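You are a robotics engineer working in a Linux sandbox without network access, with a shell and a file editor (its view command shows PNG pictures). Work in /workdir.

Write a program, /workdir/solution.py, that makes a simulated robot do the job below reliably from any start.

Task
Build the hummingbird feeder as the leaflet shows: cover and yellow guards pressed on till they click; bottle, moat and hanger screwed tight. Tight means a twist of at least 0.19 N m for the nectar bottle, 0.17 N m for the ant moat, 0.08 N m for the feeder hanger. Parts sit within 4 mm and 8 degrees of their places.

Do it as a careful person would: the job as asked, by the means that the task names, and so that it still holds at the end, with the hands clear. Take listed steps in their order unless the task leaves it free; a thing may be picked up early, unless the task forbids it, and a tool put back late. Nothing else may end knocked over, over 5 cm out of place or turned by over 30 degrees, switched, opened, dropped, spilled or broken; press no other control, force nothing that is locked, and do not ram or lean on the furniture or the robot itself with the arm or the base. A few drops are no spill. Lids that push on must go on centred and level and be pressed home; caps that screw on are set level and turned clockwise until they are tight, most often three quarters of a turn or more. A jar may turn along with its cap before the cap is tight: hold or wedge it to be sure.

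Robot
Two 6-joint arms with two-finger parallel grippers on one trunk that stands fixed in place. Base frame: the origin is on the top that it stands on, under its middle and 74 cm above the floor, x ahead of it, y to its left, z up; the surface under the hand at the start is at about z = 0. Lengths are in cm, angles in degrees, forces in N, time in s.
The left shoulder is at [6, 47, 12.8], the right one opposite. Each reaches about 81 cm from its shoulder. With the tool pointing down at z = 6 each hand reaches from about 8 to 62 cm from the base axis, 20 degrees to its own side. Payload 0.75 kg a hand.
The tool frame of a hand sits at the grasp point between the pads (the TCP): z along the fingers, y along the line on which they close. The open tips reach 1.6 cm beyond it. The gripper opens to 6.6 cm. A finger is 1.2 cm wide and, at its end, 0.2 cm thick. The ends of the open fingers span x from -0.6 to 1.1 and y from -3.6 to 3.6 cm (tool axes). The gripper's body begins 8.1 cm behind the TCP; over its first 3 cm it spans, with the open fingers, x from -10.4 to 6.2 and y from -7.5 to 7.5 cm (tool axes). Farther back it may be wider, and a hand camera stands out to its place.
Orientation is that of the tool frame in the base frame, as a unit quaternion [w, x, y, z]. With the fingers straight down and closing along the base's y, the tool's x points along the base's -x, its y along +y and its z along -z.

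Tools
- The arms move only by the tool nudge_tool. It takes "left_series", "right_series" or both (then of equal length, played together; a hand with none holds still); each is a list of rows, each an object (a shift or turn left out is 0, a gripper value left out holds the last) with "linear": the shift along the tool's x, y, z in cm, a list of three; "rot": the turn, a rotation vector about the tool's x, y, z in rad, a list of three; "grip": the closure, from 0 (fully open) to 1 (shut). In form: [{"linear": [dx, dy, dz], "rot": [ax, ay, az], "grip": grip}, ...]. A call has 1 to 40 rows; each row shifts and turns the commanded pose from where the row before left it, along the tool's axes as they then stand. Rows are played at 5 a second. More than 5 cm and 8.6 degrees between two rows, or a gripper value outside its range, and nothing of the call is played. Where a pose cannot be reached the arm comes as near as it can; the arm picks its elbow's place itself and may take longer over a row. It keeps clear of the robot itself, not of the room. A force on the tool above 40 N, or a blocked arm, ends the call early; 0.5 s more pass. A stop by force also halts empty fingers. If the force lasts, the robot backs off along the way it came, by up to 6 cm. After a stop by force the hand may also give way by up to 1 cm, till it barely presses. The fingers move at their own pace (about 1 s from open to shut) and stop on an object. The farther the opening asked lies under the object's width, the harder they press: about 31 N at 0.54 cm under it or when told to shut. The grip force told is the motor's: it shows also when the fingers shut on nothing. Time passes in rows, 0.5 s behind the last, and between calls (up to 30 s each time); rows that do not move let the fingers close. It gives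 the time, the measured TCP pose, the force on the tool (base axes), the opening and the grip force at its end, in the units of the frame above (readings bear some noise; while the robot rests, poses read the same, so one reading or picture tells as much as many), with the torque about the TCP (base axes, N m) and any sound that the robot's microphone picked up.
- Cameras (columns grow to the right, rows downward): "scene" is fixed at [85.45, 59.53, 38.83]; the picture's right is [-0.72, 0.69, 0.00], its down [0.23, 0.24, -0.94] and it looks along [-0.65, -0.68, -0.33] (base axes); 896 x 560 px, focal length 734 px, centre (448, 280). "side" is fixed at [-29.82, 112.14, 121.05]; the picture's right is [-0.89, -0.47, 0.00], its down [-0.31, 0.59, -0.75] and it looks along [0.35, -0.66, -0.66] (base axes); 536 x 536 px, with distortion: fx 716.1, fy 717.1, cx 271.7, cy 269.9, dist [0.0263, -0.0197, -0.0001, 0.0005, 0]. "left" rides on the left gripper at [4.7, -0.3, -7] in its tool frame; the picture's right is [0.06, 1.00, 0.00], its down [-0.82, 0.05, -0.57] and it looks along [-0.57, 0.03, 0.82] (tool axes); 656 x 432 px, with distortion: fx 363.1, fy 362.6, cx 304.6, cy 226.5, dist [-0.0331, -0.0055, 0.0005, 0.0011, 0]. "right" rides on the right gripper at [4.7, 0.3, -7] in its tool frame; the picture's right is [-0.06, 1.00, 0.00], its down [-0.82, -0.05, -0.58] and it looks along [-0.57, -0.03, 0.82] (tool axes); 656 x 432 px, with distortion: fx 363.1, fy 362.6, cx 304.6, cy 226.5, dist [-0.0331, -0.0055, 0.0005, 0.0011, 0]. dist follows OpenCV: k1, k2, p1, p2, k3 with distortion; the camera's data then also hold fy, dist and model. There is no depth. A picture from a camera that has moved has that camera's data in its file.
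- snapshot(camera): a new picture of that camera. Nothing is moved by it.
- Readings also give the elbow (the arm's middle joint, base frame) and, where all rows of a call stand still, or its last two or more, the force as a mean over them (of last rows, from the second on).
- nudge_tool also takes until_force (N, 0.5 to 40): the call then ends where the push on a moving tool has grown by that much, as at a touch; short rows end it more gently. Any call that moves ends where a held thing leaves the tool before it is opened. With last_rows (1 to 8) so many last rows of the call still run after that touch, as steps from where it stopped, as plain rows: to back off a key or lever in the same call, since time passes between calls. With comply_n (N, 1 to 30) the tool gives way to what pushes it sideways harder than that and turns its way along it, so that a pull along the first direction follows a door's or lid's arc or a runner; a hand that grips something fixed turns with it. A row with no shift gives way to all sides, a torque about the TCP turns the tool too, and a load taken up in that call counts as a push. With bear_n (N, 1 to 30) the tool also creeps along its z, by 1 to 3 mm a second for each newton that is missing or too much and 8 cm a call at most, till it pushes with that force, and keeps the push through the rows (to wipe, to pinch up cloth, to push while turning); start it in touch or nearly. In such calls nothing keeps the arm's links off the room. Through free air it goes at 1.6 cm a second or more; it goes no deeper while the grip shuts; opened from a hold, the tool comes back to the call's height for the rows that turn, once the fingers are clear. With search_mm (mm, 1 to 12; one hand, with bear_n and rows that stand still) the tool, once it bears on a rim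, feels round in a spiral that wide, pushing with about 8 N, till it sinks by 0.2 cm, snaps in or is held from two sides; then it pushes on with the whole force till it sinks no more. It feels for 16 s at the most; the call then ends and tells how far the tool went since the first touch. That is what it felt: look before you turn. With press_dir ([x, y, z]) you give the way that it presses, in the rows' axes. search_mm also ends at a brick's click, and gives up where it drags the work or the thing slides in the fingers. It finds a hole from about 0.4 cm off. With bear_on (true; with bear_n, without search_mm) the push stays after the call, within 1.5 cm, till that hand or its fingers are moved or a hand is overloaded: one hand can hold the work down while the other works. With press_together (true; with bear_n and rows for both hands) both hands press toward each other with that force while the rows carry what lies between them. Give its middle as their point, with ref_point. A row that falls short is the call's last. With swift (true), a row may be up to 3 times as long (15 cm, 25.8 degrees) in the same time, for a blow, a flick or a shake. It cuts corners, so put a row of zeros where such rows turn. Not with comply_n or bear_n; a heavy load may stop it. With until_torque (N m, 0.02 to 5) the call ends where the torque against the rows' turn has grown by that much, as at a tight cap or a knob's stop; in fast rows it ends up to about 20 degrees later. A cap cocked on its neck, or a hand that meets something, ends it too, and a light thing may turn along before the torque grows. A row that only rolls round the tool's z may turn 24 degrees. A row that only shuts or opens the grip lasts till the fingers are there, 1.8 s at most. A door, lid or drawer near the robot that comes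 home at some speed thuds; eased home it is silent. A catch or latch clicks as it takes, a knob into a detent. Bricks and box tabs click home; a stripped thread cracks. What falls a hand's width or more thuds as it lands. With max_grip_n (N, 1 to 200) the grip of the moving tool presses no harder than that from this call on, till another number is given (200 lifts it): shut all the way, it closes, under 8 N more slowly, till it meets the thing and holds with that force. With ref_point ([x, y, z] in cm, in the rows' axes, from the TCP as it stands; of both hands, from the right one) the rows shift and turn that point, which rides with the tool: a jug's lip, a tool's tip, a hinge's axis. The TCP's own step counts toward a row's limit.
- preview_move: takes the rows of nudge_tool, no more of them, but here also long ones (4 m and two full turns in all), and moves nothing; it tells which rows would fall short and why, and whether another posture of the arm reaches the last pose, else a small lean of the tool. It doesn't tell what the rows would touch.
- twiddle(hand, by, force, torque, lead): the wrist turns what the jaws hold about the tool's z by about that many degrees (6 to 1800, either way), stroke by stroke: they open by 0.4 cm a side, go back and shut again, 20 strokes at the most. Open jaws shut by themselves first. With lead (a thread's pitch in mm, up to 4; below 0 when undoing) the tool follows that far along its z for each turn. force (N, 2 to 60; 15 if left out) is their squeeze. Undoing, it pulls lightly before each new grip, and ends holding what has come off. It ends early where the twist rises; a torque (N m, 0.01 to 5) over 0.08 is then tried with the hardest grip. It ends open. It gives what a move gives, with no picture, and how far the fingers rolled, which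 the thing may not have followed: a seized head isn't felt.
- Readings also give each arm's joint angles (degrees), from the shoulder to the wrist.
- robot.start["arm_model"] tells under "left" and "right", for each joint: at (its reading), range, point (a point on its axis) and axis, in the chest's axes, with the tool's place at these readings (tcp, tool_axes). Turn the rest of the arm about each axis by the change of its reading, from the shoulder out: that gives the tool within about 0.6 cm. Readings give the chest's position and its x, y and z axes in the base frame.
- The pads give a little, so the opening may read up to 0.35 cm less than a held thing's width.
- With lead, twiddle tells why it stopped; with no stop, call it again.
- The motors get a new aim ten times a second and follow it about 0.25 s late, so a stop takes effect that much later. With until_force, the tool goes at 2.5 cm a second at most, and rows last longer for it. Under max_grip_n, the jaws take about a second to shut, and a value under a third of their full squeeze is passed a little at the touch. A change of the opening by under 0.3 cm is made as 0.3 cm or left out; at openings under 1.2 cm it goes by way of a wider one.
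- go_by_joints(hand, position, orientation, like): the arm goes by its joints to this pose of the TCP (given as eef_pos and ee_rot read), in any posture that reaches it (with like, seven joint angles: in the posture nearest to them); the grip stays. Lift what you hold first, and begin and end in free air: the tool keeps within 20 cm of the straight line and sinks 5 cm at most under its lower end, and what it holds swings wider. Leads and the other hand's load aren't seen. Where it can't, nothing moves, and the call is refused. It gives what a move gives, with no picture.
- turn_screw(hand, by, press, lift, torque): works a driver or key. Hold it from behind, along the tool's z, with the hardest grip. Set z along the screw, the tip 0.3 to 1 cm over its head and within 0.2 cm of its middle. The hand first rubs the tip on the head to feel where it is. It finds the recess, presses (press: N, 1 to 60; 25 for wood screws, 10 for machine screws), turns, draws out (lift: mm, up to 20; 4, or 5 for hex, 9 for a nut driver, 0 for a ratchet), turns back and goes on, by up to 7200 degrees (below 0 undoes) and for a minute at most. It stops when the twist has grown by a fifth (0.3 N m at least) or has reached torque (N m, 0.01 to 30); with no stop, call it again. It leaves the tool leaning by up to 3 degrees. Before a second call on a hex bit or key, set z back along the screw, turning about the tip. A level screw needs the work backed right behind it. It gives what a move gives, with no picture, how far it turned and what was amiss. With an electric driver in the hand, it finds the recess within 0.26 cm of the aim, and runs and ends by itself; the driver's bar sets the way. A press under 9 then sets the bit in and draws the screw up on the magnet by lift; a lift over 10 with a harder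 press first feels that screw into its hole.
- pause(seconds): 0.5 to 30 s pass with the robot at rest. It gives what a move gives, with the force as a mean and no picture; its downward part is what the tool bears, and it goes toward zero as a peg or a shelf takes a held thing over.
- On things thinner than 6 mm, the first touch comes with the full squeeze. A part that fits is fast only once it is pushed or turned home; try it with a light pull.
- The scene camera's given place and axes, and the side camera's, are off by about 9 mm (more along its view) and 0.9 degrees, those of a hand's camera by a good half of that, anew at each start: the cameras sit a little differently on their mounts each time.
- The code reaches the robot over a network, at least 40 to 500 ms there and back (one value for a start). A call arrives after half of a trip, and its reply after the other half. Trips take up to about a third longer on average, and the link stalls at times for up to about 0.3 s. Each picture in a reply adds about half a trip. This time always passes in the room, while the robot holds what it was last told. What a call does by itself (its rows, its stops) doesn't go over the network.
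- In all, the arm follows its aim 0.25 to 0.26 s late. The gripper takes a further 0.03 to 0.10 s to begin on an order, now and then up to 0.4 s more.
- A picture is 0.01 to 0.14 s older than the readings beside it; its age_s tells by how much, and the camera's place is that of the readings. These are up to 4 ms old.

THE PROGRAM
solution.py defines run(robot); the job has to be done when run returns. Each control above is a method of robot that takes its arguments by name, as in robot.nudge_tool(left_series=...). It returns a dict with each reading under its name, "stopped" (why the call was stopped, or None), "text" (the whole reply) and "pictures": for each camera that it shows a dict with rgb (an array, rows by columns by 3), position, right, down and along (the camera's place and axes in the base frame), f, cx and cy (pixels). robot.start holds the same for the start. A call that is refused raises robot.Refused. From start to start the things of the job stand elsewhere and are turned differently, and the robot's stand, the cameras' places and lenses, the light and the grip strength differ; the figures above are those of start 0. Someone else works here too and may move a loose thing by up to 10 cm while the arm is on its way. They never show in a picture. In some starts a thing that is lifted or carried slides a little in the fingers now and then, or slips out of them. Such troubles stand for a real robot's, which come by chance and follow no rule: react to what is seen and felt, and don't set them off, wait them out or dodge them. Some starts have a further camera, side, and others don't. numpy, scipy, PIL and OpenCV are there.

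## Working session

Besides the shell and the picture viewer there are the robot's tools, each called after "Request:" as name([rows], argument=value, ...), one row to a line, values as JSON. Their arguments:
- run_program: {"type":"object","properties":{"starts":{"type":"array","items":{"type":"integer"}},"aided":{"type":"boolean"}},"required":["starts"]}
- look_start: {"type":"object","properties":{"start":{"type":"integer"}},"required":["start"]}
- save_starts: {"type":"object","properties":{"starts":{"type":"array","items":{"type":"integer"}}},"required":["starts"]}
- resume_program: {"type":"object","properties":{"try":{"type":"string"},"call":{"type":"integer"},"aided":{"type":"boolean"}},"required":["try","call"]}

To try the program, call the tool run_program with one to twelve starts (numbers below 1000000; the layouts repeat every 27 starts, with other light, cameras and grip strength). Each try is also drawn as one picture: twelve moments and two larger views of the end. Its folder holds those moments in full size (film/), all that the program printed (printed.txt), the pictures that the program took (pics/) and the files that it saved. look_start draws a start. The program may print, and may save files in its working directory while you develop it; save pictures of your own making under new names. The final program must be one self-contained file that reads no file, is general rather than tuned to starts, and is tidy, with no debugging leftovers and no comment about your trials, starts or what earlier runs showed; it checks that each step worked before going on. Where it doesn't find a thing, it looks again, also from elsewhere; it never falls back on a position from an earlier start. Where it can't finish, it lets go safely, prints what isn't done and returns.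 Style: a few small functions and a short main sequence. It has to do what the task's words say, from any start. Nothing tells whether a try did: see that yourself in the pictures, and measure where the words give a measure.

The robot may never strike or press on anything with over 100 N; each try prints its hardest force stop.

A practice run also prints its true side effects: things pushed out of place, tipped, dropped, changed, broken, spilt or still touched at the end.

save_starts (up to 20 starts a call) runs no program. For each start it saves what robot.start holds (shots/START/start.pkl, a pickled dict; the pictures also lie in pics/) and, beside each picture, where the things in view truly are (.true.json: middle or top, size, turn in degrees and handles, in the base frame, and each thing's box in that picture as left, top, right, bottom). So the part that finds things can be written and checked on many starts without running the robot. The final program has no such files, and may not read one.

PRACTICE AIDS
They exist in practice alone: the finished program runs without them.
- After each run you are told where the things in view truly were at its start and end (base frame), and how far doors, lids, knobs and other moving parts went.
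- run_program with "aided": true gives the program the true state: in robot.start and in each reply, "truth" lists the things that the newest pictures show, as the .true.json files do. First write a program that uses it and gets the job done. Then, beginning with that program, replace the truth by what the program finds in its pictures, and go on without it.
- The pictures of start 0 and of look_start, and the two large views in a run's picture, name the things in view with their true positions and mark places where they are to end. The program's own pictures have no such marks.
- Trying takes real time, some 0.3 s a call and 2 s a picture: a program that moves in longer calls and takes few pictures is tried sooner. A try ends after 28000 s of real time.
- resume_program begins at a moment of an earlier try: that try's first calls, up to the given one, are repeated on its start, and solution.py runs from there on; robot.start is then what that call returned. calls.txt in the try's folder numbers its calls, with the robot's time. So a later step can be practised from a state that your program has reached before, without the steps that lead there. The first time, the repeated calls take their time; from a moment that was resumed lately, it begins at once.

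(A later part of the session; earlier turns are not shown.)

Request:
run_program(starts=[27,32,33,36,37,40,41,42,43,44,45,46], aided=true)

```text
start 27: the program ran to its end; ended at 1397 s after 1130 calls; force stops 0; side effects: none; picture: runs/033_start27/film.png
truly, at the start (base frame, cm): feeder basin middle [29.5, -3.5, 1.5], turned -90.0 degrees; perch ring middle [28.4, -23.7, 0.8], turned -83.0 degrees; plastic flower middle [8.8, -0.9, 0.8], turned -61.0 degrees; plastic flower middle [30.2, 23.9, 1.5], turned -89.0 degrees; plastic flower middle [21.9, 16.1, 1.5], turned 48.0 degrees; plastic flower middle [12.1, -7.6, 0.8], turned 31.0 degrees; feeder cover middle [44.5, -14.0, 1.6], turned -90.0 degrees; bee guard middle [36.4, 37.3, 0.8], turned 127.0 degrees; bee guard middle [24.3, 28.4, 1.5], turned -4.0 degrees; bee guard middle [19.1, 3.7, 0.8], turned 107.0 degrees; bee guard middle [39.4, -4.5, 0.8], turned -81.0 degrees; nectar bottle middle [50.5, 16.3, 2.7], turned -98.0 degrees; ant moat middle [39.5, 21.2, 2.7], turned -90.0 degrees; feeder hanger middle [48.3, 2.9, 1.1], turned 153.0 degrees; bottle board middle [39.5, 20.0, 1.2], turned -90.0 degrees; flower board middle [26.7, 20.6, 0.8], turned -89.0 degrees
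truly, at the end (base frame, cm): feeder basin middle [28.5, -3.0, 1.5], turned -94.0 degrees; perch ring middle [28.5, -3.1, 1.5], turned -66.0 degrees; plastic flower middle [26.6, -7.6, 4.4], turned -52.0 degrees; plastic flower middle [30.5, 1.6, 4.4], turned -113.0 degrees; plastic flower middle [23.9, -1.1, 4.4], turned 38.0 degrees; plastic flower middle [33.1, -4.9, 4.4], turned -11.0 degrees; feeder cover middle [28.5, -3.0, 4.0], turned -67.0 degrees; bee guard middle [30.4, 1.6, 5.6], turned 85.0 degrees; bee guard middle [26.7, -7.6, 5.6], turned -174.0 degrees; bee guard middle [23.9, -1.1, 5.6], turned 114.0 degrees; bee guard middle [33.2, -4.9, 5.6], turned -101.0 degrees; nectar bottle middle [28.5, -3.0, 10.3], turned 96.0 degrees; ant moat middle [28.5, -3.0, 17.9], turned -144.0 degrees; feeder hanger middle [28.5, -3.0, 20.9], turned -121.0 degrees; flower board middle [26.6, 20.7, 0.8], turned -89.0 degrees; bottle board middle [39.5, 20.0, 1.2], turned -90.0 degrees
Trouble: the bee guard is not in the fingers.
Trouble: stopped (left hand): the held thing left the tool; the commanded pose is now the measured one.
The feeder is built.

start 32: the program ran to its end; ended at 2133 s after 1362 calls; force stops 0; side effects: none; picture: runs/033_start32/film.png
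truly, at the start (base frame, cm): feeder basin middle [27.5, -13.6, 1.5], turned -95.0 degrees; perch ring middle [28.4, -33.1, 0.8], turned -86.0 degrees; plastic flower middle [18.9, 13.4, 1.1], turned -82.0 degrees; plastic flower middle [30.5, 14.3, 1.5], turned -90.0 degrees; plastic flower middle [38.7, -11.6, 0.8], turned 71.0 degrees; plastic flower middle [27.4, 4.0, 1.5], turned 50.0 degrees; feeder cover middle [44.5, -24.0, 1.6], turned -90.0 degrees; bee guard middle [7.3, -9.0, 0.8], turned 64.0 degrees; bee guard middle [14.5, 11.0, 0.8], turned -59.0 degrees; bee guard middle [49.3, 11.9, 0.8], turned 85.0 degrees; bee guard middle [12.6, -14.7, 0.8], turned 130.0 degrees; nectar bottle middle [50.6, 2.9, 2.7], turned 1.0 degrees; ant moat middle [41.3, 9.4, 2.7], turned -92.0 degrees; feeder hanger middle [40.8, 27.5, 1.1], turned 59.0 degrees; bottle board middle [41.3, 8.2, 1.2], turned -92.0 degrees; flower board middle [27.0, 11.0, 0.8], turned -90.0 degrees
truly, at the end (base frame, cm): feeder basin middle [26.0, -14.3, 1.5], turned -99.0 degrees; perch ring middle [25.9, -14.3, 1.5], turned -50.0 degrees; plastic flower middle [25.7, -19.3, 4.4], turned 162.0 degrees; plastic flower middle [21.1, -14.0, 4.4], turned -122.0 degrees; plastic flower middle [31.0, -14.7, 4.4], turned 73.0 degrees; plastic flower middle [26.3, -9.4, 4.4], turned 42.0 degrees; feeder cover middle [26.0, -14.3, 4.0], turned -49.0 degrees; bee guard middle [21.0, -14.0, 5.6], turned 26.0 degrees; bee guard middle [31.0, -14.7, 5.6], turned -104.0 degrees; bee guard middle [26.3, -9.3, 5.6], turned 43.0 degrees; bee guard middle [25.7, -19.3, 5.6], turned 102.0 degrees; nectar bottle middle [26.0, -14.3, 10.3], turned 154.0 degrees; ant moat middle [26.0, -14.3, 17.9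], turned -90.0 degrees; feeder hanger middle [26.0, -14.3, 20.9], turned 2.0 degrees; flower board middle [26.9, 11.1, 0.8], turned -90.0 degrees
Trouble: the feeder is not where it was.
Trouble: the nectar bottle does not sit right.
Trouble: the nectar bottle is not where it was.
Trouble: the nectar bottle is not to be found.
The feeder is built.

start 33: the program ran to its end; ended at 2240 s after 1700 calls; force stops 0; side effects: none; picture: runs/033_start33/film.png
truly, at the start (base frame, cm): feeder basin middle [27.3, -2.4, 1.5], turned -97.0 degrees; perch ring middle [29.1, -27.4, 0.8], turned -82.0 degrees; plastic flower middle [12.2, 8.6, 0.8], turned -148.0 degrees; plastic flower middle [30.5, 24.3, 1.5], turned -90.0 degrees; plastic flower middle [31.3, 10.2, 1.5], turned 58.0 degrees; plastic flower middle [22.5, 21.2, 1.5], turned 134.0 degrees; feeder cover middle [44.5, -14.0, 1.6], turned -90.0 degrees; bee guard middle [39.3, 34.5, 0.8], turned -151.0 degrees; bee guard middle [44.2, 33.8, 0.8], turned 135.0 degrees; bee guard middle [22.8, 10.1, 1.5], turned -21.0 degrees; bee guard middle [17.5, 27.3, 0.8], turned 22.0 degrees; nectar bottle middle [45.0, 9.0, 7.4], turned -153.0 degrees; ant moat middle [42.2, 19.7, 2.7], turned -91.0 degrees; feeder hanger middle [23.0, 41.0, 1.1], turned -31.0 degrees; bottle board middle [42.2, 18.5, 1.2], turned -91.0 degrees; flower board middle [27.0, 21.0, 0.8], turned -90.0 degrees
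truly, at the end (base frame, cm): feeder basin middle [26.2, -2.8, 1.5], turned -96.0 degrees; perch ring middle [26.1, -2.8, 1.5], turned -49.0 degrees; plastic flower middle [25.9, -7.7, 4.4], turned 177.0 degrees; plastic flower middle [26.4, 2.2, 4.4], turned -109.0 degrees; plastic flower middle [31.1, -3.0, 4.4], turned 54.0 degrees; plastic flower middle [21.2, -2.6, 4.4], turned 165.0 degrees; feeder cover middle [26.2, -2.8, 4.0], turned -48.0 degrees; bee guard middle [31.2, -3.0, 5.6], turned 156.0 degrees; bee guard middle [21.2, -2.6, 5.6], turned 72.0 degrees; bee guard middle [26.4, 2.2, 5.6], turned -16.0 degrees; bee guard middle [25.9, -7.8, 5.6], turned 87.0 degrees; nectar bottle middle [26.2, -2.8, 10.3], turned 175.0 degrees; ant moat middle [26.2, -2.8, 17.9], turned -130.0 degrees; feeder hanger middle [26.2, -2.8, 20.9], turned -22.0 degrees; flower board middle [26.9, 21.1, 0.8], turned -90.0 degrees; bottle board middle [42.1, 18.6, 1.2], turned -92.0 degrees
Trouble: the bee guard does not go on.
Trouble: the bee guard does not go on.
Trouble: the bee guard is not where it was.
Trouble: the feeder is not where it was.
Trouble: the bee guard did not click.
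The feeder is built.

start 36: the program ran to its end; ended at 980 s after 856 calls; force stops 0; side effects: none; picture: runs/033_start36/film.png
truly, at the start (base frame, cm): feeder basin middle [27.4, -1.1, 1.5], turned -90.0 degrees; perch ring middle [32.1, -26.8, 0.8], turned -99.0 degrees; plastic flower middle [18.3, 43.0, 0.8], turned 112.0 degrees; plastic flower middle [29.4, 25.0, 1.5], turned -92.0 degrees; plastic flower middle [31.7, 15.2, 1.5], turned 126.0 degrees; plastic flower middle [13.0, 11.6, 0.8], turned -165.0 degrees; feeder cover middle [44.5, -14.0, 1.6], turned -90.0 degrees; bee guard middle [7.0, 8.7, 0.8], turned -137.0 degrees; bee guard middle [12.5, 21.8, 0.8], turned 84.0 degrees; bee guard middle [38.7, -4.1, 0.8], turned 51.0 degrees; bee guard middle [24.1, 26.2, 1.5], turned -87.0 degrees; nectar bottle middle [40.9, 38.9, 2.7], turned -50.0 degrees; ant moat middle [41.5, 17.9, 2.7], turned -80.0 degrees; feeder hanger middle [27.9, 40.5, 1.1], turned -29.0 degrees; flower board middle [25.8, 21.8, 0.8], turned -92.0 degrees; bottle board middle [41.7, 16.8, 1.2], turned -80.0 degrees
truly, at the end (base frame, cm): feeder basin middle [27.6, -0.6, 1.5], turned -86.0 degrees; perch ring middle [27.5, -0.7, 1.5], turned -63.0 degrees; plastic flower middle [18.6, 45.6, 0.8], turned 122.0 degrees; plastic flower middle [29.1, 4.2, 4.4], turned -108.0 degrees; plastic flower middle [32.5, -2.0, 4.4], turned 112.0 degrees; plastic flower middle [22.9, 0.9, 4.4], turned -151.0 degrees; feeder cover middle [27.6, -0.6, 4.0], turned -61.0 degrees; bee guard middle [7.0, 8.7, 0.8], turned -137.0 degrees; bee guard middle [12.5, 21.8, 0.8], turned 84.0 degrees; bee guard middle [38.7, -4.1, 0.8], turned 51.0 degrees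; bee guard middle [24.1, 26.3, 1.5], turned -87.0 degrees; nectar bottle middle [40.9, 38.9, 2.7], turned -50.0 degrees; ant moat middle [41.5, 17.9, 2.7], turned -80.0 degrees; feeder hanger middle [27.9, 40.5, 1.1], turned -29.0 degrees; flower board middle [25.8, 22.0, 0.8], turned -91.0 degrees; bottle board middle [41.7, 16.8, 1.2], turned -80.0 degrees
Trouble: the flower is not in the fingers.
Trouble: the flower is not in the fingers.
Trouble: the flower is not in the fingers.
Trouble: the flower is not in the fingers.
Trouble: the flower is not in the fingers.
Trouble: the flower is not in the fingers.
halted

start 37: the program ran to its end; ended at 1143 s after 988 calls; force stops 1, the hardest at 67 N; side effects: none; picture: runs/033_start37/film.png
truly, at the start (base frame, cm): feeder basin middle [27.3, -4.1, 1.5], turned -87.0 degrees; perch ring middle [28.6, -26.1, 0.8], turned -86.0 degrees; plastic flower middle [8.3, 19.7, 0.8], turned -22.0 degrees; plastic flower middle [30.5, 23.6, 1.5], turned -87.0 degrees; plastic flower middle [27.6, 6.4, 0.8], turned 148.0 degrees; plastic flower middle [14.3, 20.9, 0.8], turned -161.0 degrees; feeder cover middle [44.5, -14.0, 1.6], turned -90.0 degrees; bee guard middle [50.8, 36.0, 0.8], turned 58.0 degrees; bee guard middle [27.5, 39.7, 0.8], turned -119.0 degrees; bee guard middle [10.5, 7.4, 0.8], turned 81.0 degrees; bee guard middle [48.1, 27.6, 0.8], turned -59.0 degrees; nectar bottle middle [48.5, 9.9, 2.7], turned -10.0 degrees; ant moat middle [41.0, 20.2, 2.7], turned -90.0 degrees; feeder hanger middle [37.9, 33.0, 1.1], turned 143.0 degrees; flower board middle [27.2, 20.1, 0.8], turned -87.0 degrees; bottle board middle [41.0, 19.0, 1.2], turned -90.0 degrees
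truly, at the end (base frame, cm): feeder basin middle [18.1, -17.6, 1.5], turned -94.0 degrees; perch ring middle [18.1, -17.6, 1.5], turned -61.0 degrees; plastic flower middle [16.7, -22.4, 4.4], turned -104.0 degrees; plastic flower middle [13.3, -16.3, 4.4], turned -90.0 degrees; plastic flower middle [22.9, -18.9, 4.4], turned -180.0 degrees; plastic flower middle [19.5, -12.8, 4.4], turned -165.0 degrees; feeder cover middle [18.1, -17.6, 4.0], turned -61.0 degrees; bee guard middle [23.0, -18.9, 5.6], turned 4.0 degrees; bee guard middle [18.3, -20.6, 4.4], turned -37.0 degrees; bee guard middle [13.3, -16.2, 5.6], turned 59.0 degrees; bee guard middle [19.5, -12.8, 5.6], turned -97.0 degrees; nectar bottle middle [48.5, 9.9, 2.7], turned -10.0 degrees; ant moat middle [41.0, 20.2, 2.7], turned -90.0 degrees; feeder hanger middle [37.9, 33.0, 1.1], turned 143.0 degrees; flower board middle [27.2, 20.2, 0.8], turned -86.0 degrees; bottle board middle [41.0, 19.0, 1.2], turned -90.0 degrees
Trouble: the bee guard did not click.
Trouble: the feeder is not where it was.
Trouble: the bee guard is not to be found.
Trouble: the bee guard is not to be found.
Trouble: the bee guard is not to be found.
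Trouble: the bee guard is not to be found.
halted

start 40: the program ran to its end; ended at 1249 s after 868 calls; force stops 0; side effects: none; picture: runs/033_start40/film.png
truly, at the start (base frame, cm): feeder basin middle [28.3, -4.7, 1.5], turned -89.0 degrees; perch ring middle [30.7, -26.1, 0.8], turned -103.0 degrees; plastic flower middle [28.0, 29.8, 1.5], turned -112.0 degrees; plastic flower middle [30.5, 24.3, 1.5], turned -90.0 degrees; plastic flower middle [37.6, 38.7, 0.8], turned 125.0 degrees; plastic flower middle [39.5, -3.1, 0.8], turned 124.0 degrees; feeder cover middle [44.5, -14.0, 1.6], turned -90.0 degrees; bee guard middle [21.5, 28.2, 1.5], turned -38.0 degrees; bee guard middle [26.4, 15.6, 1.5], turned -159.0 degrees; bee guard middle [16.8, 14.2, 0.8], turned 153.0 degrees; bee guard middle [24.9, 41.0, 0.8], turned 70.0 degrees; nectar bottle middle [12.8, -3.9, 2.7], turned 112.0 degrees; ant moat middle [41.0, 20.2, 2.7], turned -90.0 degrees; feeder hanger middle [50.2, 25.0, 1.1], turned 176.0 degrees; bottle board middle [41.0, 19.0, 1.2], turned -90.0 degrees; flower board middle [27.0, 21.0, 0.8], turned -90.0 degrees
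truly, at the end (base frame, cm): feeder basin middle [27.5, -4.2, 1.5], turned -99.0 degrees; perch ring middle [27.5, -4.2, 1.5], turned -80.0 degrees; plastic flower middle [24.4, -8.2, 4.4], turned -35.0 degrees; plastic flower middle [30.5, -0.3, 4.4], turned -114.0 degrees; plastic flower middle [23.5, -1.2, 4.4], turned 70.0 degrees; plastic flower middle [31.4, -7.3, 4.4], turned 95.0 degrees; feeder cover middle [27.5, -4.2, 4.0], turned -82.0 degrees; bee guard middle [23.5, -1.2, 5.6], turned -67.0 degrees; bee guard middle [31.5, -7.3, 5.6], turned -175.0 degrees; bee guard middle [24.5, -8.2, 5.6], turned 154.0 degrees; bee guard middle [30.5, -0.2, 5.6], turned 102.0 degrees; nectar bottle middle [27.5, -4.2, 10.3], turned 154.0 degrees; ant moat middle [27.5, -4.2, 17.9], turned -115.0 degrees; feeder hanger middle [27.5, -4.2, 20.9], turned 21.0 degrees; flower board middle [26.9, 21.1, 0.8], turned -90.0 degrees; bottle board middle [41.0, 19.0, 1.2], turned -90.0 degrees
The feeder is built.

start 41: the program ran to its end; ended at 1790 s after 1364 calls; force stops 0; side effects: none; picture: runs/033_start41/film.png
truly, at the start (base frame, cm): feeder basin middle [29.5, -13.5, 1.5], turned -90.0 degrees; perch ring middle [27.7, -36.0, 0.8], turned -118.0 degrees; plastic flower middle [7.8, 4.5, 0.8], turned 164.0 degrees; plastic flower middle [30.5, 14.3, 1.5], turned -90.0 degrees; plastic flower middle [49.2, 5.6, 0.8], turned 35.0 degrees; plastic flower middle [13.8, -16.8, 0.8], turned -123.0 degrees; feeder cover middle [44.5, -24.0, 1.6], turned -90.0 degrees; bee guard middle [49.0, 17.9, 0.8], turned -83.0 degrees; bee guard middle [44.1, 25.6, 0.8], turned 138.0 degrees; bee guard middle [16.4, 19.8, 0.8], turned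 120.0 degrees; bee guard middle [19.0, -2.2, 0.8], turned -61.0 degrees; nectar bottle middle [30.8, 35.2, 2.7], turned -142.0 degrees; ant moat middle [40.2, 10.5, 2.7], turned -89.0 degrees; feeder hanger middle [40.9, -9.5, 1.1], turned 54.0 degrees; flower board middle [27.0, 11.0, 0.8], turned -90.0 degrees; bottle board middle [40.2, 9.3, 1.2], turned -89.0 degrees
truly, at the end (base frame, cm): feeder basin middle [27.7, -13.5, 1.5], turned -93.0 degrees; perch ring middle [27.7, -13.5, 1.5], turned -65.0 degrees; plastic flower middle [23.0, -11.9, 4.4], turned 162.0 degrees; plastic flower middle [29.4, -8.8, 4.4], turned -129.0 degrees; plastic flower middle [32.4, -15.2, 4.4], turned 69.0 degrees; plastic flower middle [26.1, -18.3, 4.4], turned -154.0 degrees; feeder cover middle [27.7, -13.5, 4.0], turned -64.0 degrees; bee guard middle [29.4, -8.8, 5.6], turned -118.0 degrees; bee guard middle [32.5, -15.2, 5.6], turned -164.0 degrees; bee guard middle [26.1, -18.2, 5.6], turned 62.0 degrees; bee guard middle [23.0, -11.9, 5.6], turned -19.0 degrees; nectar bottle middle [27.7, -13.5, 10.3], turned 105.0 degrees; ant moat middle [27.7, -13.5, 17.9], turned -82.0 degrees; feeder hanger middle [27.7, -13.5, 20.9], turned 61.0 degrees; flower board middle [26.9, 11.1, 0.8], turned -90.0 degrees
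Trouble: the cover is not where it was.
Trouble: the bee guard does not go on.
Trouble: the feeder is not where it was.
The feeder is built.

start 42: the program ran to its end; ended at 1734 s after 1395 calls; force stops 0; side effects: none; picture: runs/033_start42/film.png
truly, at the start (base frame, cm): feeder basin middle [28.4, -4.8, 1.5], turned -78.0 degrees; perch ring middle [29.6, -25.5, 0.8], turned -95.0 degrees; plastic flower middle [23.2, 28.9, 1.5], turned -112.0 degrees; plastic flower middle [30.5, 24.3, 1.5], turned -90.0 degrees; plastic flower middle [50.2, 8.0, 0.8], turned -36.0 degrees; plastic flower middle [14.6, 7.5, 0.8], turned -16.0 degrees; feeder cover middle [44.5, -14.0, 1.6], turned -90.0 degrees; bee guard middle [3.9, 6.5, 0.8], turned 17.0 degrees; bee guard middle [52.5, 34.8, 0.8], turned -18.0 degrees; bee guard middle [29.4, 9.8, 1.5], turned 39.0 degrees; bee guard middle [19.7, 35.5, 0.8], turned 134.0 degrees; nectar bottle middle [39.4, 12.4, 7.4], turned -92.0 degrees; ant moat middle [39.6, 21.1, 2.7], turned -92.0 degrees; feeder hanger middle [17.9, 40.8, 1.1], turned 175.0 degrees; bottle board middle [39.6, 19.9, 1.2], turned -92.0 degrees; flower board middle [27.0, 21.0, 0.8], turned -90.0 degrees
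truly, at the end (base frame, cm): feeder basin middle [27.5, -4.3, 1.5], turned -84.0 degrees; perch ring middle [27.5, -4.2, 1.5], turned -61.0 degrees; plastic flower middle [28.9, 0.4, 4.4], turned -151.0 degrees; plastic flower middle [22.7, -2.9, 4.4], turned -89.0 degrees; plastic flower middle [32.2, -5.8, 4.4], turned 12.0 degrees; plastic flower middle [26.0, -9.1, 4.4], turned -45.0 degrees; feeder cover middle [27.5, -4.3, 4.0], turned -62.0 degrees; bee guard middle [22.7, -2.9, 5.6], turned 24.0 degrees; bee guard middle [28.9, 0.4, 5.6], turned -67.0 degrees; bee guard middle [32.2, -5.8, 5.6], turned 13.0 degrees; bee guard middle [26.0, -9.1, 5.6], turned -97.0 degrees; nectar bottle middle [27.5, -4.3, 10.3], turned -120.0 degrees; ant moat middle [27.5, -4.3, 17.9], turned 176.0 degrees; feeder hanger middle [17.9, 40.8, 1.1], turned 175.0 degrees; flower board middle [26.9, 21.1, 0.8], turned -90.0 degrees; bottle board middle [39.5, 20.0, 1.2], turned -92.0 degrees
Trouble: the bee guard does not go on.
Trouble: the hanger is not in the fingers.
Trouble: the hanger is not in the fingers.
Trouble: the hanger is not in the fingers.
Trouble: the hanger is not in the fingers.
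Trouble: the hanger is not in the fingers.
halted

start 43: the program ran to its end; ended at 1175 s after 1106 calls; force stops 0; side effects: none; picture: runs/033_start43/film.png
truly, at the start (base frame, cm): feeder basin middle [28.9, -3.9, 1.5], turned -90.0 degrees; perch ring middle [30.2, -26.6, 0.8], turned -96.0 degrees; plastic flower middle [19.4, 41.5, 0.8], turned 134.0 degrees; plastic flower middle [30.6, 23.8, 1.5], turned -98.0 degrees; plastic flower middle [25.6, 40.0, 0.8], turned 21.0 degrees; plastic flower middle [9.4, -4.1, 0.8], turned -76.0 degrees; feeder cover middle [44.5, -14.0, 1.6], turned -90.0 degrees; bee guard middle [50.7, 28.4, 0.8], turned 77.0 degrees; bee guard middle [18.6, -7.2, 0.8], turned -152.0 degrees; bee guard middle [2.9, 10.6, 0.8], turned 142.0 degrees; bee guard middle [50.2, 22.4, 0.8], turned -4.0 degrees; nectar bottle middle [52.2, 4.9, 2.7], turned -42.0 degrees; ant moat middle [41.0, 20.2, 2.7], turned -90.0 degrees; feeder hanger middle [45.0, 36.6, 1.1], turned -145.0 degrees; bottle board middle [41.0, 19.0, 1.2], turned -90.0 degrees; flower board middle [26.7, 21.0, 0.8], turned -98.0 degrees
truly, at the end (base frame, cm): feeder basin middle [28.8, -3.6, 1.5], turned -88.0 degrees; perch ring middle [28.7, -3.5, 1.5], turned -58.0 degrees; plastic flower middle [24.0, -2.4, 4.4], turned 5.0 degrees; plastic flower middle [33.7, -4.7, 4.4], turned -134.0 degrees; plastic flower middle [30.0, 1.2, 4.4], turned -106.0 degrees; plastic flower middle [27.6, -8.4, 4.4], turned -61.0 degrees; feeder cover middle [28.8, -3.6, 4.0], turned -59.0 degrees; bee guard middle [30.0, 1.3, 5.6], turned 20.0 degrees; bee guard middle [27.6, -8.4, 5.6], turned -164.0 degrees; bee guard middle [23.9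, -2.4, 5.6], turned 165.0 degrees; bee guard middle [33.7, -4.8, 5.6], turned -44.0 degrees; nectar bottle middle [28.8, -3.6, 10.5], turned -128.0 degrees; ant moat middle [41.0, 20.2, 2.7], turned -90.0 degrees; feeder hanger middle [45.0, 36.6, 1.1], turned -145.0 degrees; flower board middle [26.6, 21.2, 0.8], turned -97.0 degrees; bottle board middle [41.0, 19.0, 1.2], turned -90.0 degrees
Trouble: the perch ring does not sit right.
Trouble: the nectar bottle does not sit right.
Trouble: the nectar bottle is not to be found.
Trouble: the nectar bottle is not to be found.
Trouble: the nectar bottle does not sit right.
Trouble: the nectar bottle is not to be found.
halted

start 44: the program ran to its end; ended at 1274 s after 1134 calls; force stops 0; side effects: none; picture: runs/033_start44/film.png
truly, at the start (base frame, cm): feeder basin middle [22.1, -10.4, 1.5], turned -91.0 degrees; perch ring middle [24.4, -31.4, 0.8], turned -102.0 degrees; plastic flower middle [22.0, 0.7, 0.8], turned -47.0 degrees; plastic flower middle [25.3, 18.5, 1.5], turned -87.0 degrees; plastic flower middle [27.3, 36.5, 0.8], turned 173.0 degrees; plastic flower middle [38.4, -2.6, 0.8], turned -84.0 degrees; feeder cover middle [39.5, -19.0, 1.6], turned -90.0 degrees; bee guard middle [38.2, 33.3, 0.8], turned 117.0 degrees; bee guard middle [6.7, 4.4, 0.8], turned 38.0 degrees; bee guard middle [49.8, 20.2, 0.8], turned -91.0 degrees; bee guard middle [20.4, 31.4, 0.8], turned -89.0 degrees; nectar bottle middle [45.4, 5.3, 2.7], turned -12.0 degrees; ant moat middle [35.2, 16.0, 2.7], turned -92.0 degrees; feeder hanger middle [34.3, -8.2, 1.1], turned 124.0 degrees; bottle board middle [35.2, 14.8, 1.2], turned -92.0 degrees; flower board middle [21.9, 15.1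, 0.8], turned -87.0 degrees
truly, at the end (base frame, cm): feeder basin middle [21.8, -9.9, 1.5], turned -89.0 degrees; perch ring middle [21.7, -9.9, 1.5], turned -55.0 degrees; plastic flower middle [16.9, -8.9, 4.4], turned -29.0 degrees; plastic flower middle [22.7, -5.1, 4.4], turned -102.0 degrees; plastic flower middle [26.6, -10.9, 4.4], turned -161.0 degrees; plastic flower middle [20.8, -14.8, 4.4], turned -69.0 degrees; feeder cover middle [21.8, -9.9, 4.0], turned -56.0 degrees; bee guard middle [22.7, -5.0, 5.6], turned 68.0 degrees; bee guard middle [20.8, -14.8, 5.6], turned 47.0 degrees; bee guard middle [26.7, -10.9, 5.6], turned -136.0 degrees; bee guard middle [16.9, -9.0, 5.6], turned -9.0 degrees; nectar bottle middle [22.0, -10.3, 10.5], turned -111.0 degrees; ant moat middle [35.2, 16.0, 2.7], turned -92.0 degrees; feeder hanger middle [34.3, -8.2, 1.1], turned 124.0 degrees; flower board middle [21.9, 15.2, 0.8], turned -87.0 degrees; bottle board middle [35.2, 14.8, 1.2], turned -92.0 degrees
Trouble: the feeder is not where it was.
Trouble: the bee guard is not in the fingers.
Trouble: the bee guard is not in the fingers.
Trouble: the bee guard is not in the fingers.
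Trouble: the nectar bottle does not sit right.
Trouble: the nectar bottle is not to be found.
halted

start 45: the program ran to its end; ended at 1277 s after 880 calls; force stops 0; side effects: none; picture: runs/033_start45/film.png
truly, at the start (base frame, cm): feeder basin middle [18.6, -8.0, 1.5], turned -95.0 degrees; perch ring middle [18.8, -29.0, 0.8], turned -123.0 degrees; plastic flower middle [6.7, 32.4, 0.8], turned 107.0 degrees; plastic flower middle [20.5, 19.3, 1.5], turned -90.0 degrees; plastic flower middle [18.7, 39.2, 0.8], turned -149.0 degrees; plastic flower middle [31.8, -1.9, 0.8], turned 64.0 degrees; feeder cover middle [34.5, -19.0, 1.6], turned -90.0 degrees; bee guard middle [25.4, 32.9, 0.8], turned -20.0 degrees; bee guard middle [7.4, 5.4, 0.8], turned 151.0 degrees; bee guard middle [18.0, 7.9, 1.5], turned 144.0 degrees; bee guard middle [43.6, 27.7, 0.8], turned -79.0 degrees; nectar bottle middle [38.5, 7.9, 2.7], turned 89.0 degrees; ant moat middle [31.0, 15.2, 2.7], turned -90.0 degrees; feeder hanger middle [39.8, -5.9, 1.1], turned -24.0 degrees; bottle board middle [31.0, 14.0, 1.2], turned -90.0 degrees; flower board middle [17.0, 16.0, 0.8], turned -90.0 degrees
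truly, at the end (base frame, cm): feeder basin middle [18.1, -8.5, 1.5], turned -95.0 degrees; perch ring middle [18.1, -8.5, 1.5], turned -80.0 degrees; plastic flower middle [14.2, -5.5, 4.4], turned 39.0 degrees; plastic flower middle [21.1, -4.5, 4.4], turned -77.0 degrees; plastic flower middle [15.1, -12.5, 4.4], turned -35.0 degrees; plastic flower middle [22.1, -11.5, 4.4], turned 41.0 degrees; feeder cover middle [18.1, -8.5, 4.0], turned -82.0 degrees; bee guard middle [15.1, -12.5, 5.6], turned 76.0 degrees; bee guard middle [14.1, -5.5, 5.6], turned 151.0 degrees; bee guard middle [22.1, -11.5, 5.6], turned 163.0 degrees; bee guard middle [21.1, -4.5, 5.6], turned -135.0 degrees; nectar bottle middle [18.1, -8.5, 10.3], turned 124.0 degrees; ant moat middle [18.1, -8.5, 17.9], turned -110.0 degrees; feeder hanger middle [18.1, -8.5, 20.9], turned 102.0 degrees; flower board middle [17.0, 16.1, 0.8], turned -90.0 degrees; bottle board middle [31.0, 14.0, 1.2], turned -90.0 degrees
The feeder is built.

start 46: the program ran to its end; ended at 1165 s after 894 calls; force stops 0; side effects: none; picture: runs/033_start46/film.png
truly, at the start (base frame, cm): feeder basin middle [28.6, 3.0, 1.5], turned -86.0 degrees; perch ring middle [31.7, -21.8, 0.8], turned -97.0 degrees; plastic flower middle [26.3, 22.0, 1.5], turned 105.0 degrees; plastic flower middle [31.1, 29.3, 1.5], turned -91.0 degrees; plastic flower middle [7.0, 16.6, 0.8], turned 152.0 degrees; plastic flower middle [16.9, 9.8, 0.8], turned -161.0 degrees; feeder cover middle [44.5, -9.0, 1.6], turned -90.0 degrees; bee guard middle [17.9, 24.3, 0.8], turned 66.0 degrees; bee guard middle [23.0, -9.1, 0.8], turned -14.0 degrees; bee guard middle [39.8, 44.4, 0.8], turned 169.0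 degrees; bee guard middle [50.7, 32.1, 0.8], turned -110.0 degrees; nectar bottle middle [45.1, 8.3, 3.0], turned -10.0 degrees; ant moat middle [40.8, 24.4, 2.7], turned -93.0 degrees; feeder hanger middle [29.8, 44.3, 1.1], turned 130.0 degrees; bottle board middle [40.7, 23.2, 1.2], turned -93.0 degrees; flower board middle [27.6, 26.0, 0.8], turned -91.0 degrees
truly, at the end (base frame, cm): feeder basin middle [28.9, 5.3, 1.5], turned -96.0 degrees; perch ring middle [28.9, 5.3, 1.5], turned -67.0 degrees; plastic flower middle [24.3, 7.3, 4.4], turned 96.0 degrees; plastic flower middle [30.9, 9.8, 4.4], turned -128.0 degrees; plastic flower middle [33.5, 3.3, 4.4], turned -145.0 degrees; plastic flower middle [26.9, 0.7, 4.4], turned -158.0 degrees; feeder cover middle [28.9, 5.3, 4.0], turned -69.0 degrees; bee guard middle [24.3, 7.3, 5.6], turned 54.0 degrees; bee guard middle [26.9, 0.7, 5.6], turned -29.0 degrees; bee guard middle [30.9, 9.9, 5.6], turned 112.0 degrees; bee guard middle [33.5, 3.3, 5.6], turned -170.0 degrees; nectar bottle middle [28.9, 5.3, 10.3], turned -145.0 degrees; ant moat middle [28.9, 5.3, 17.9], turned -126.0 degrees; feeder hanger middle [28.9, 5.3, 20.9], turned 111.0 degrees; flower board middle [27.5, 26.1, 0.8], turned -91.0 degrees; bottle board middle [40.7, 23.2, 1.2], turned -93.0 degrees
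The feeder is built.
```

```bash
cd /workdir; cat > tools/ctx.sh <<'E'
#!/bin/bash
# tools/ctx.sh RUN PATTERN BEFORE AFTER [N]: log around the N-th match
grep -v "^ *\[ *[-0-9. ]*\]*$\|stock\|calib${X:+\|$X}" runs/$1*/log.txt | sed 's/  */ /g; s/\[ /[/g; s/ \]/]/g' | cut -c1-${W:-125} > /tmp/ctx.txt
n=$(grep -n "$2" /tmp/ctx.txt | sed -n "${5:-1}p" | cut -d: -f1)
sed -n "$((n>$3?n-$3:1)),$((n+$4))p" /tmp/ctx.txt | awk '/^ (bear|off|lower|slide)/{printf "%s", $0; next}{print}'
E
chmod +x tools/ctx.sh; X=" off " tools/ctx.sh 033_start37 "TROUBLE" 32 22
```

```text
 bear 19.77 7.99 travel right [73.57 4.03 108.39 -9.31 44.54 18.58] 1 0
 travel right [42.96 42.84 68.94 50.49 100.08 57.57] 2 0
SEEN bee guard 0.79 [0.01 0.26 0.1] 0.06 ERR [-0.39 0.17 0.1] t0 y0
 locate cover 0.72 [-0.06 -0.22 -0.06] ERR [-0.35 0.16 -0.03] t0 y0
== CP 425 t504 todo 4 05:36
 travel right [3.21 -34.05 118.2 -1.02 95.6 0.36] 1 0
 travel left [-13.53 12.7 102.18 -0.9 51.31 8.02] 1 0
 travel left [-1.78 32.49 74.07 -19.85 83.93 122.69] 1 0
inspect bee guard 0.92 moved [0.03 0.06 -0.01] tilt 0.00 at [50.23 36.23 0.79] ERR [-0.57 0.23 -0.01] t0 y0
plan bee guard left pitch -15 grip 0 cost 0.48 stop None
 travel left [-14.32 13.69 105.15 0.81 44.25 0.37] 1 0
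 confirm bee guard 1.04 [-0.07 -0.01 0. 0. 0. 0.] ERR [-0.64 0.22 -0.01] t0 y0
 at grasp [-0.01 0.02 -0.18 -0.03 -0.28 -0.04] [-0.2 -0.6 -0.3]
 gripped 1.40 32.8 [0. 0.3 3.5]
 slide [-0.02 0.02 -0.8] 0.57 201 hold bee guard gap 1.40 ERR [-0.66 0.21 0.04] t0 y0
 travel left [-64.95 36.84 58.22 3.12 68.62 -11.77] 2 0
 slide [0. 0. 0.] 0.42 201 hold bee guard gap 1.40 ERR [-0.35 0.15 0.04] t1 y0
 locate cover 0.68 [-0.02 0.12 -0.] ERR [-0.37 0.28 0.02] t0 y0
 goal ERR [-0.37 0.28 0.02] t0 y0
 lower 0.52 [0.02 -0.11 0.56] 0.60 lower 0.00 [-0.04 -0.15 0.07] 2.80 bear 8.06 7.36 left at 4.99 0
 bear 8.23 8.16 bear 12.12 8.12 bear 16.72 8.08 bear 21.51 8.07 bear 25.18 8.04 bear 31.03 8.03TROUBLE the bee guard did not click
== CP 469 t559 todo 4 05:37
 travel left [-4.08 -34.11 118.15 1.05 94.04 -0.3] 1 0
 travel right [3.21 -34.05 118.2 -1.02 95.6 0.36] 1 0
 travel left [-18.19 -11.21 113.94 0.91 103.34 24.95] 1 0
 travel left [-17.52 2.81 93.96 0.91 89.31 -10.06] 1 0
 travel left [-39.82 16.66 74.71 0.68 91.65 -19.92] 1 0
 travel left [-56.75 18.14 72.33 0.49 82.43 -34.83] 1 0
 travel left [-67.67 13.95 78.8 0.37 75.06 70.26] 1 0
 travel left [-72.46 -2.57 99.1 0.52 96.25 15.4] 1 0
 travel left [-62.13 1.22 99.33 12.7 100.77 -19.81] 1 0
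 travel left [-46.01 4.48 93.66 -19.1 83.94 -97.23] 1 0
 travel left [-55.73 1.44 102.11 0.19 39.37 -159.55] 1 0
 travel left [-23.36 -10.4 109.16 0.82 69.32 -164.99] 1 0
 travel left [-58.79 -9.88 109.75 17.67 71.39 115.15] 1 0
 travel left [-26.16 -11.36 112.01 -17.46 87.16 74.53] 1 0
 travel left [-28.2 -16.26 112.87 0.81 91.45 -34.93] 1 0
 travel left [-4.08 -34.11 118.15 1.05 94.04 -0.3] 1 0
 travel right [17.56 -11.14 114. -1.02 104.92 -24.6] 1 0
 travel right [16.86 2.88 94.01 -1.09 90.89 10.35] 1 0
 travel right [39.34 16.87 74.75 -1.21 93.23 20.39] 1 0
 travel right [56.4 18.55 72.38 -1.31 84.02 35.42] 1 0
 travel right [67.39 14.52 78.86 -1.36 76.64 -69.54] 1 0
```

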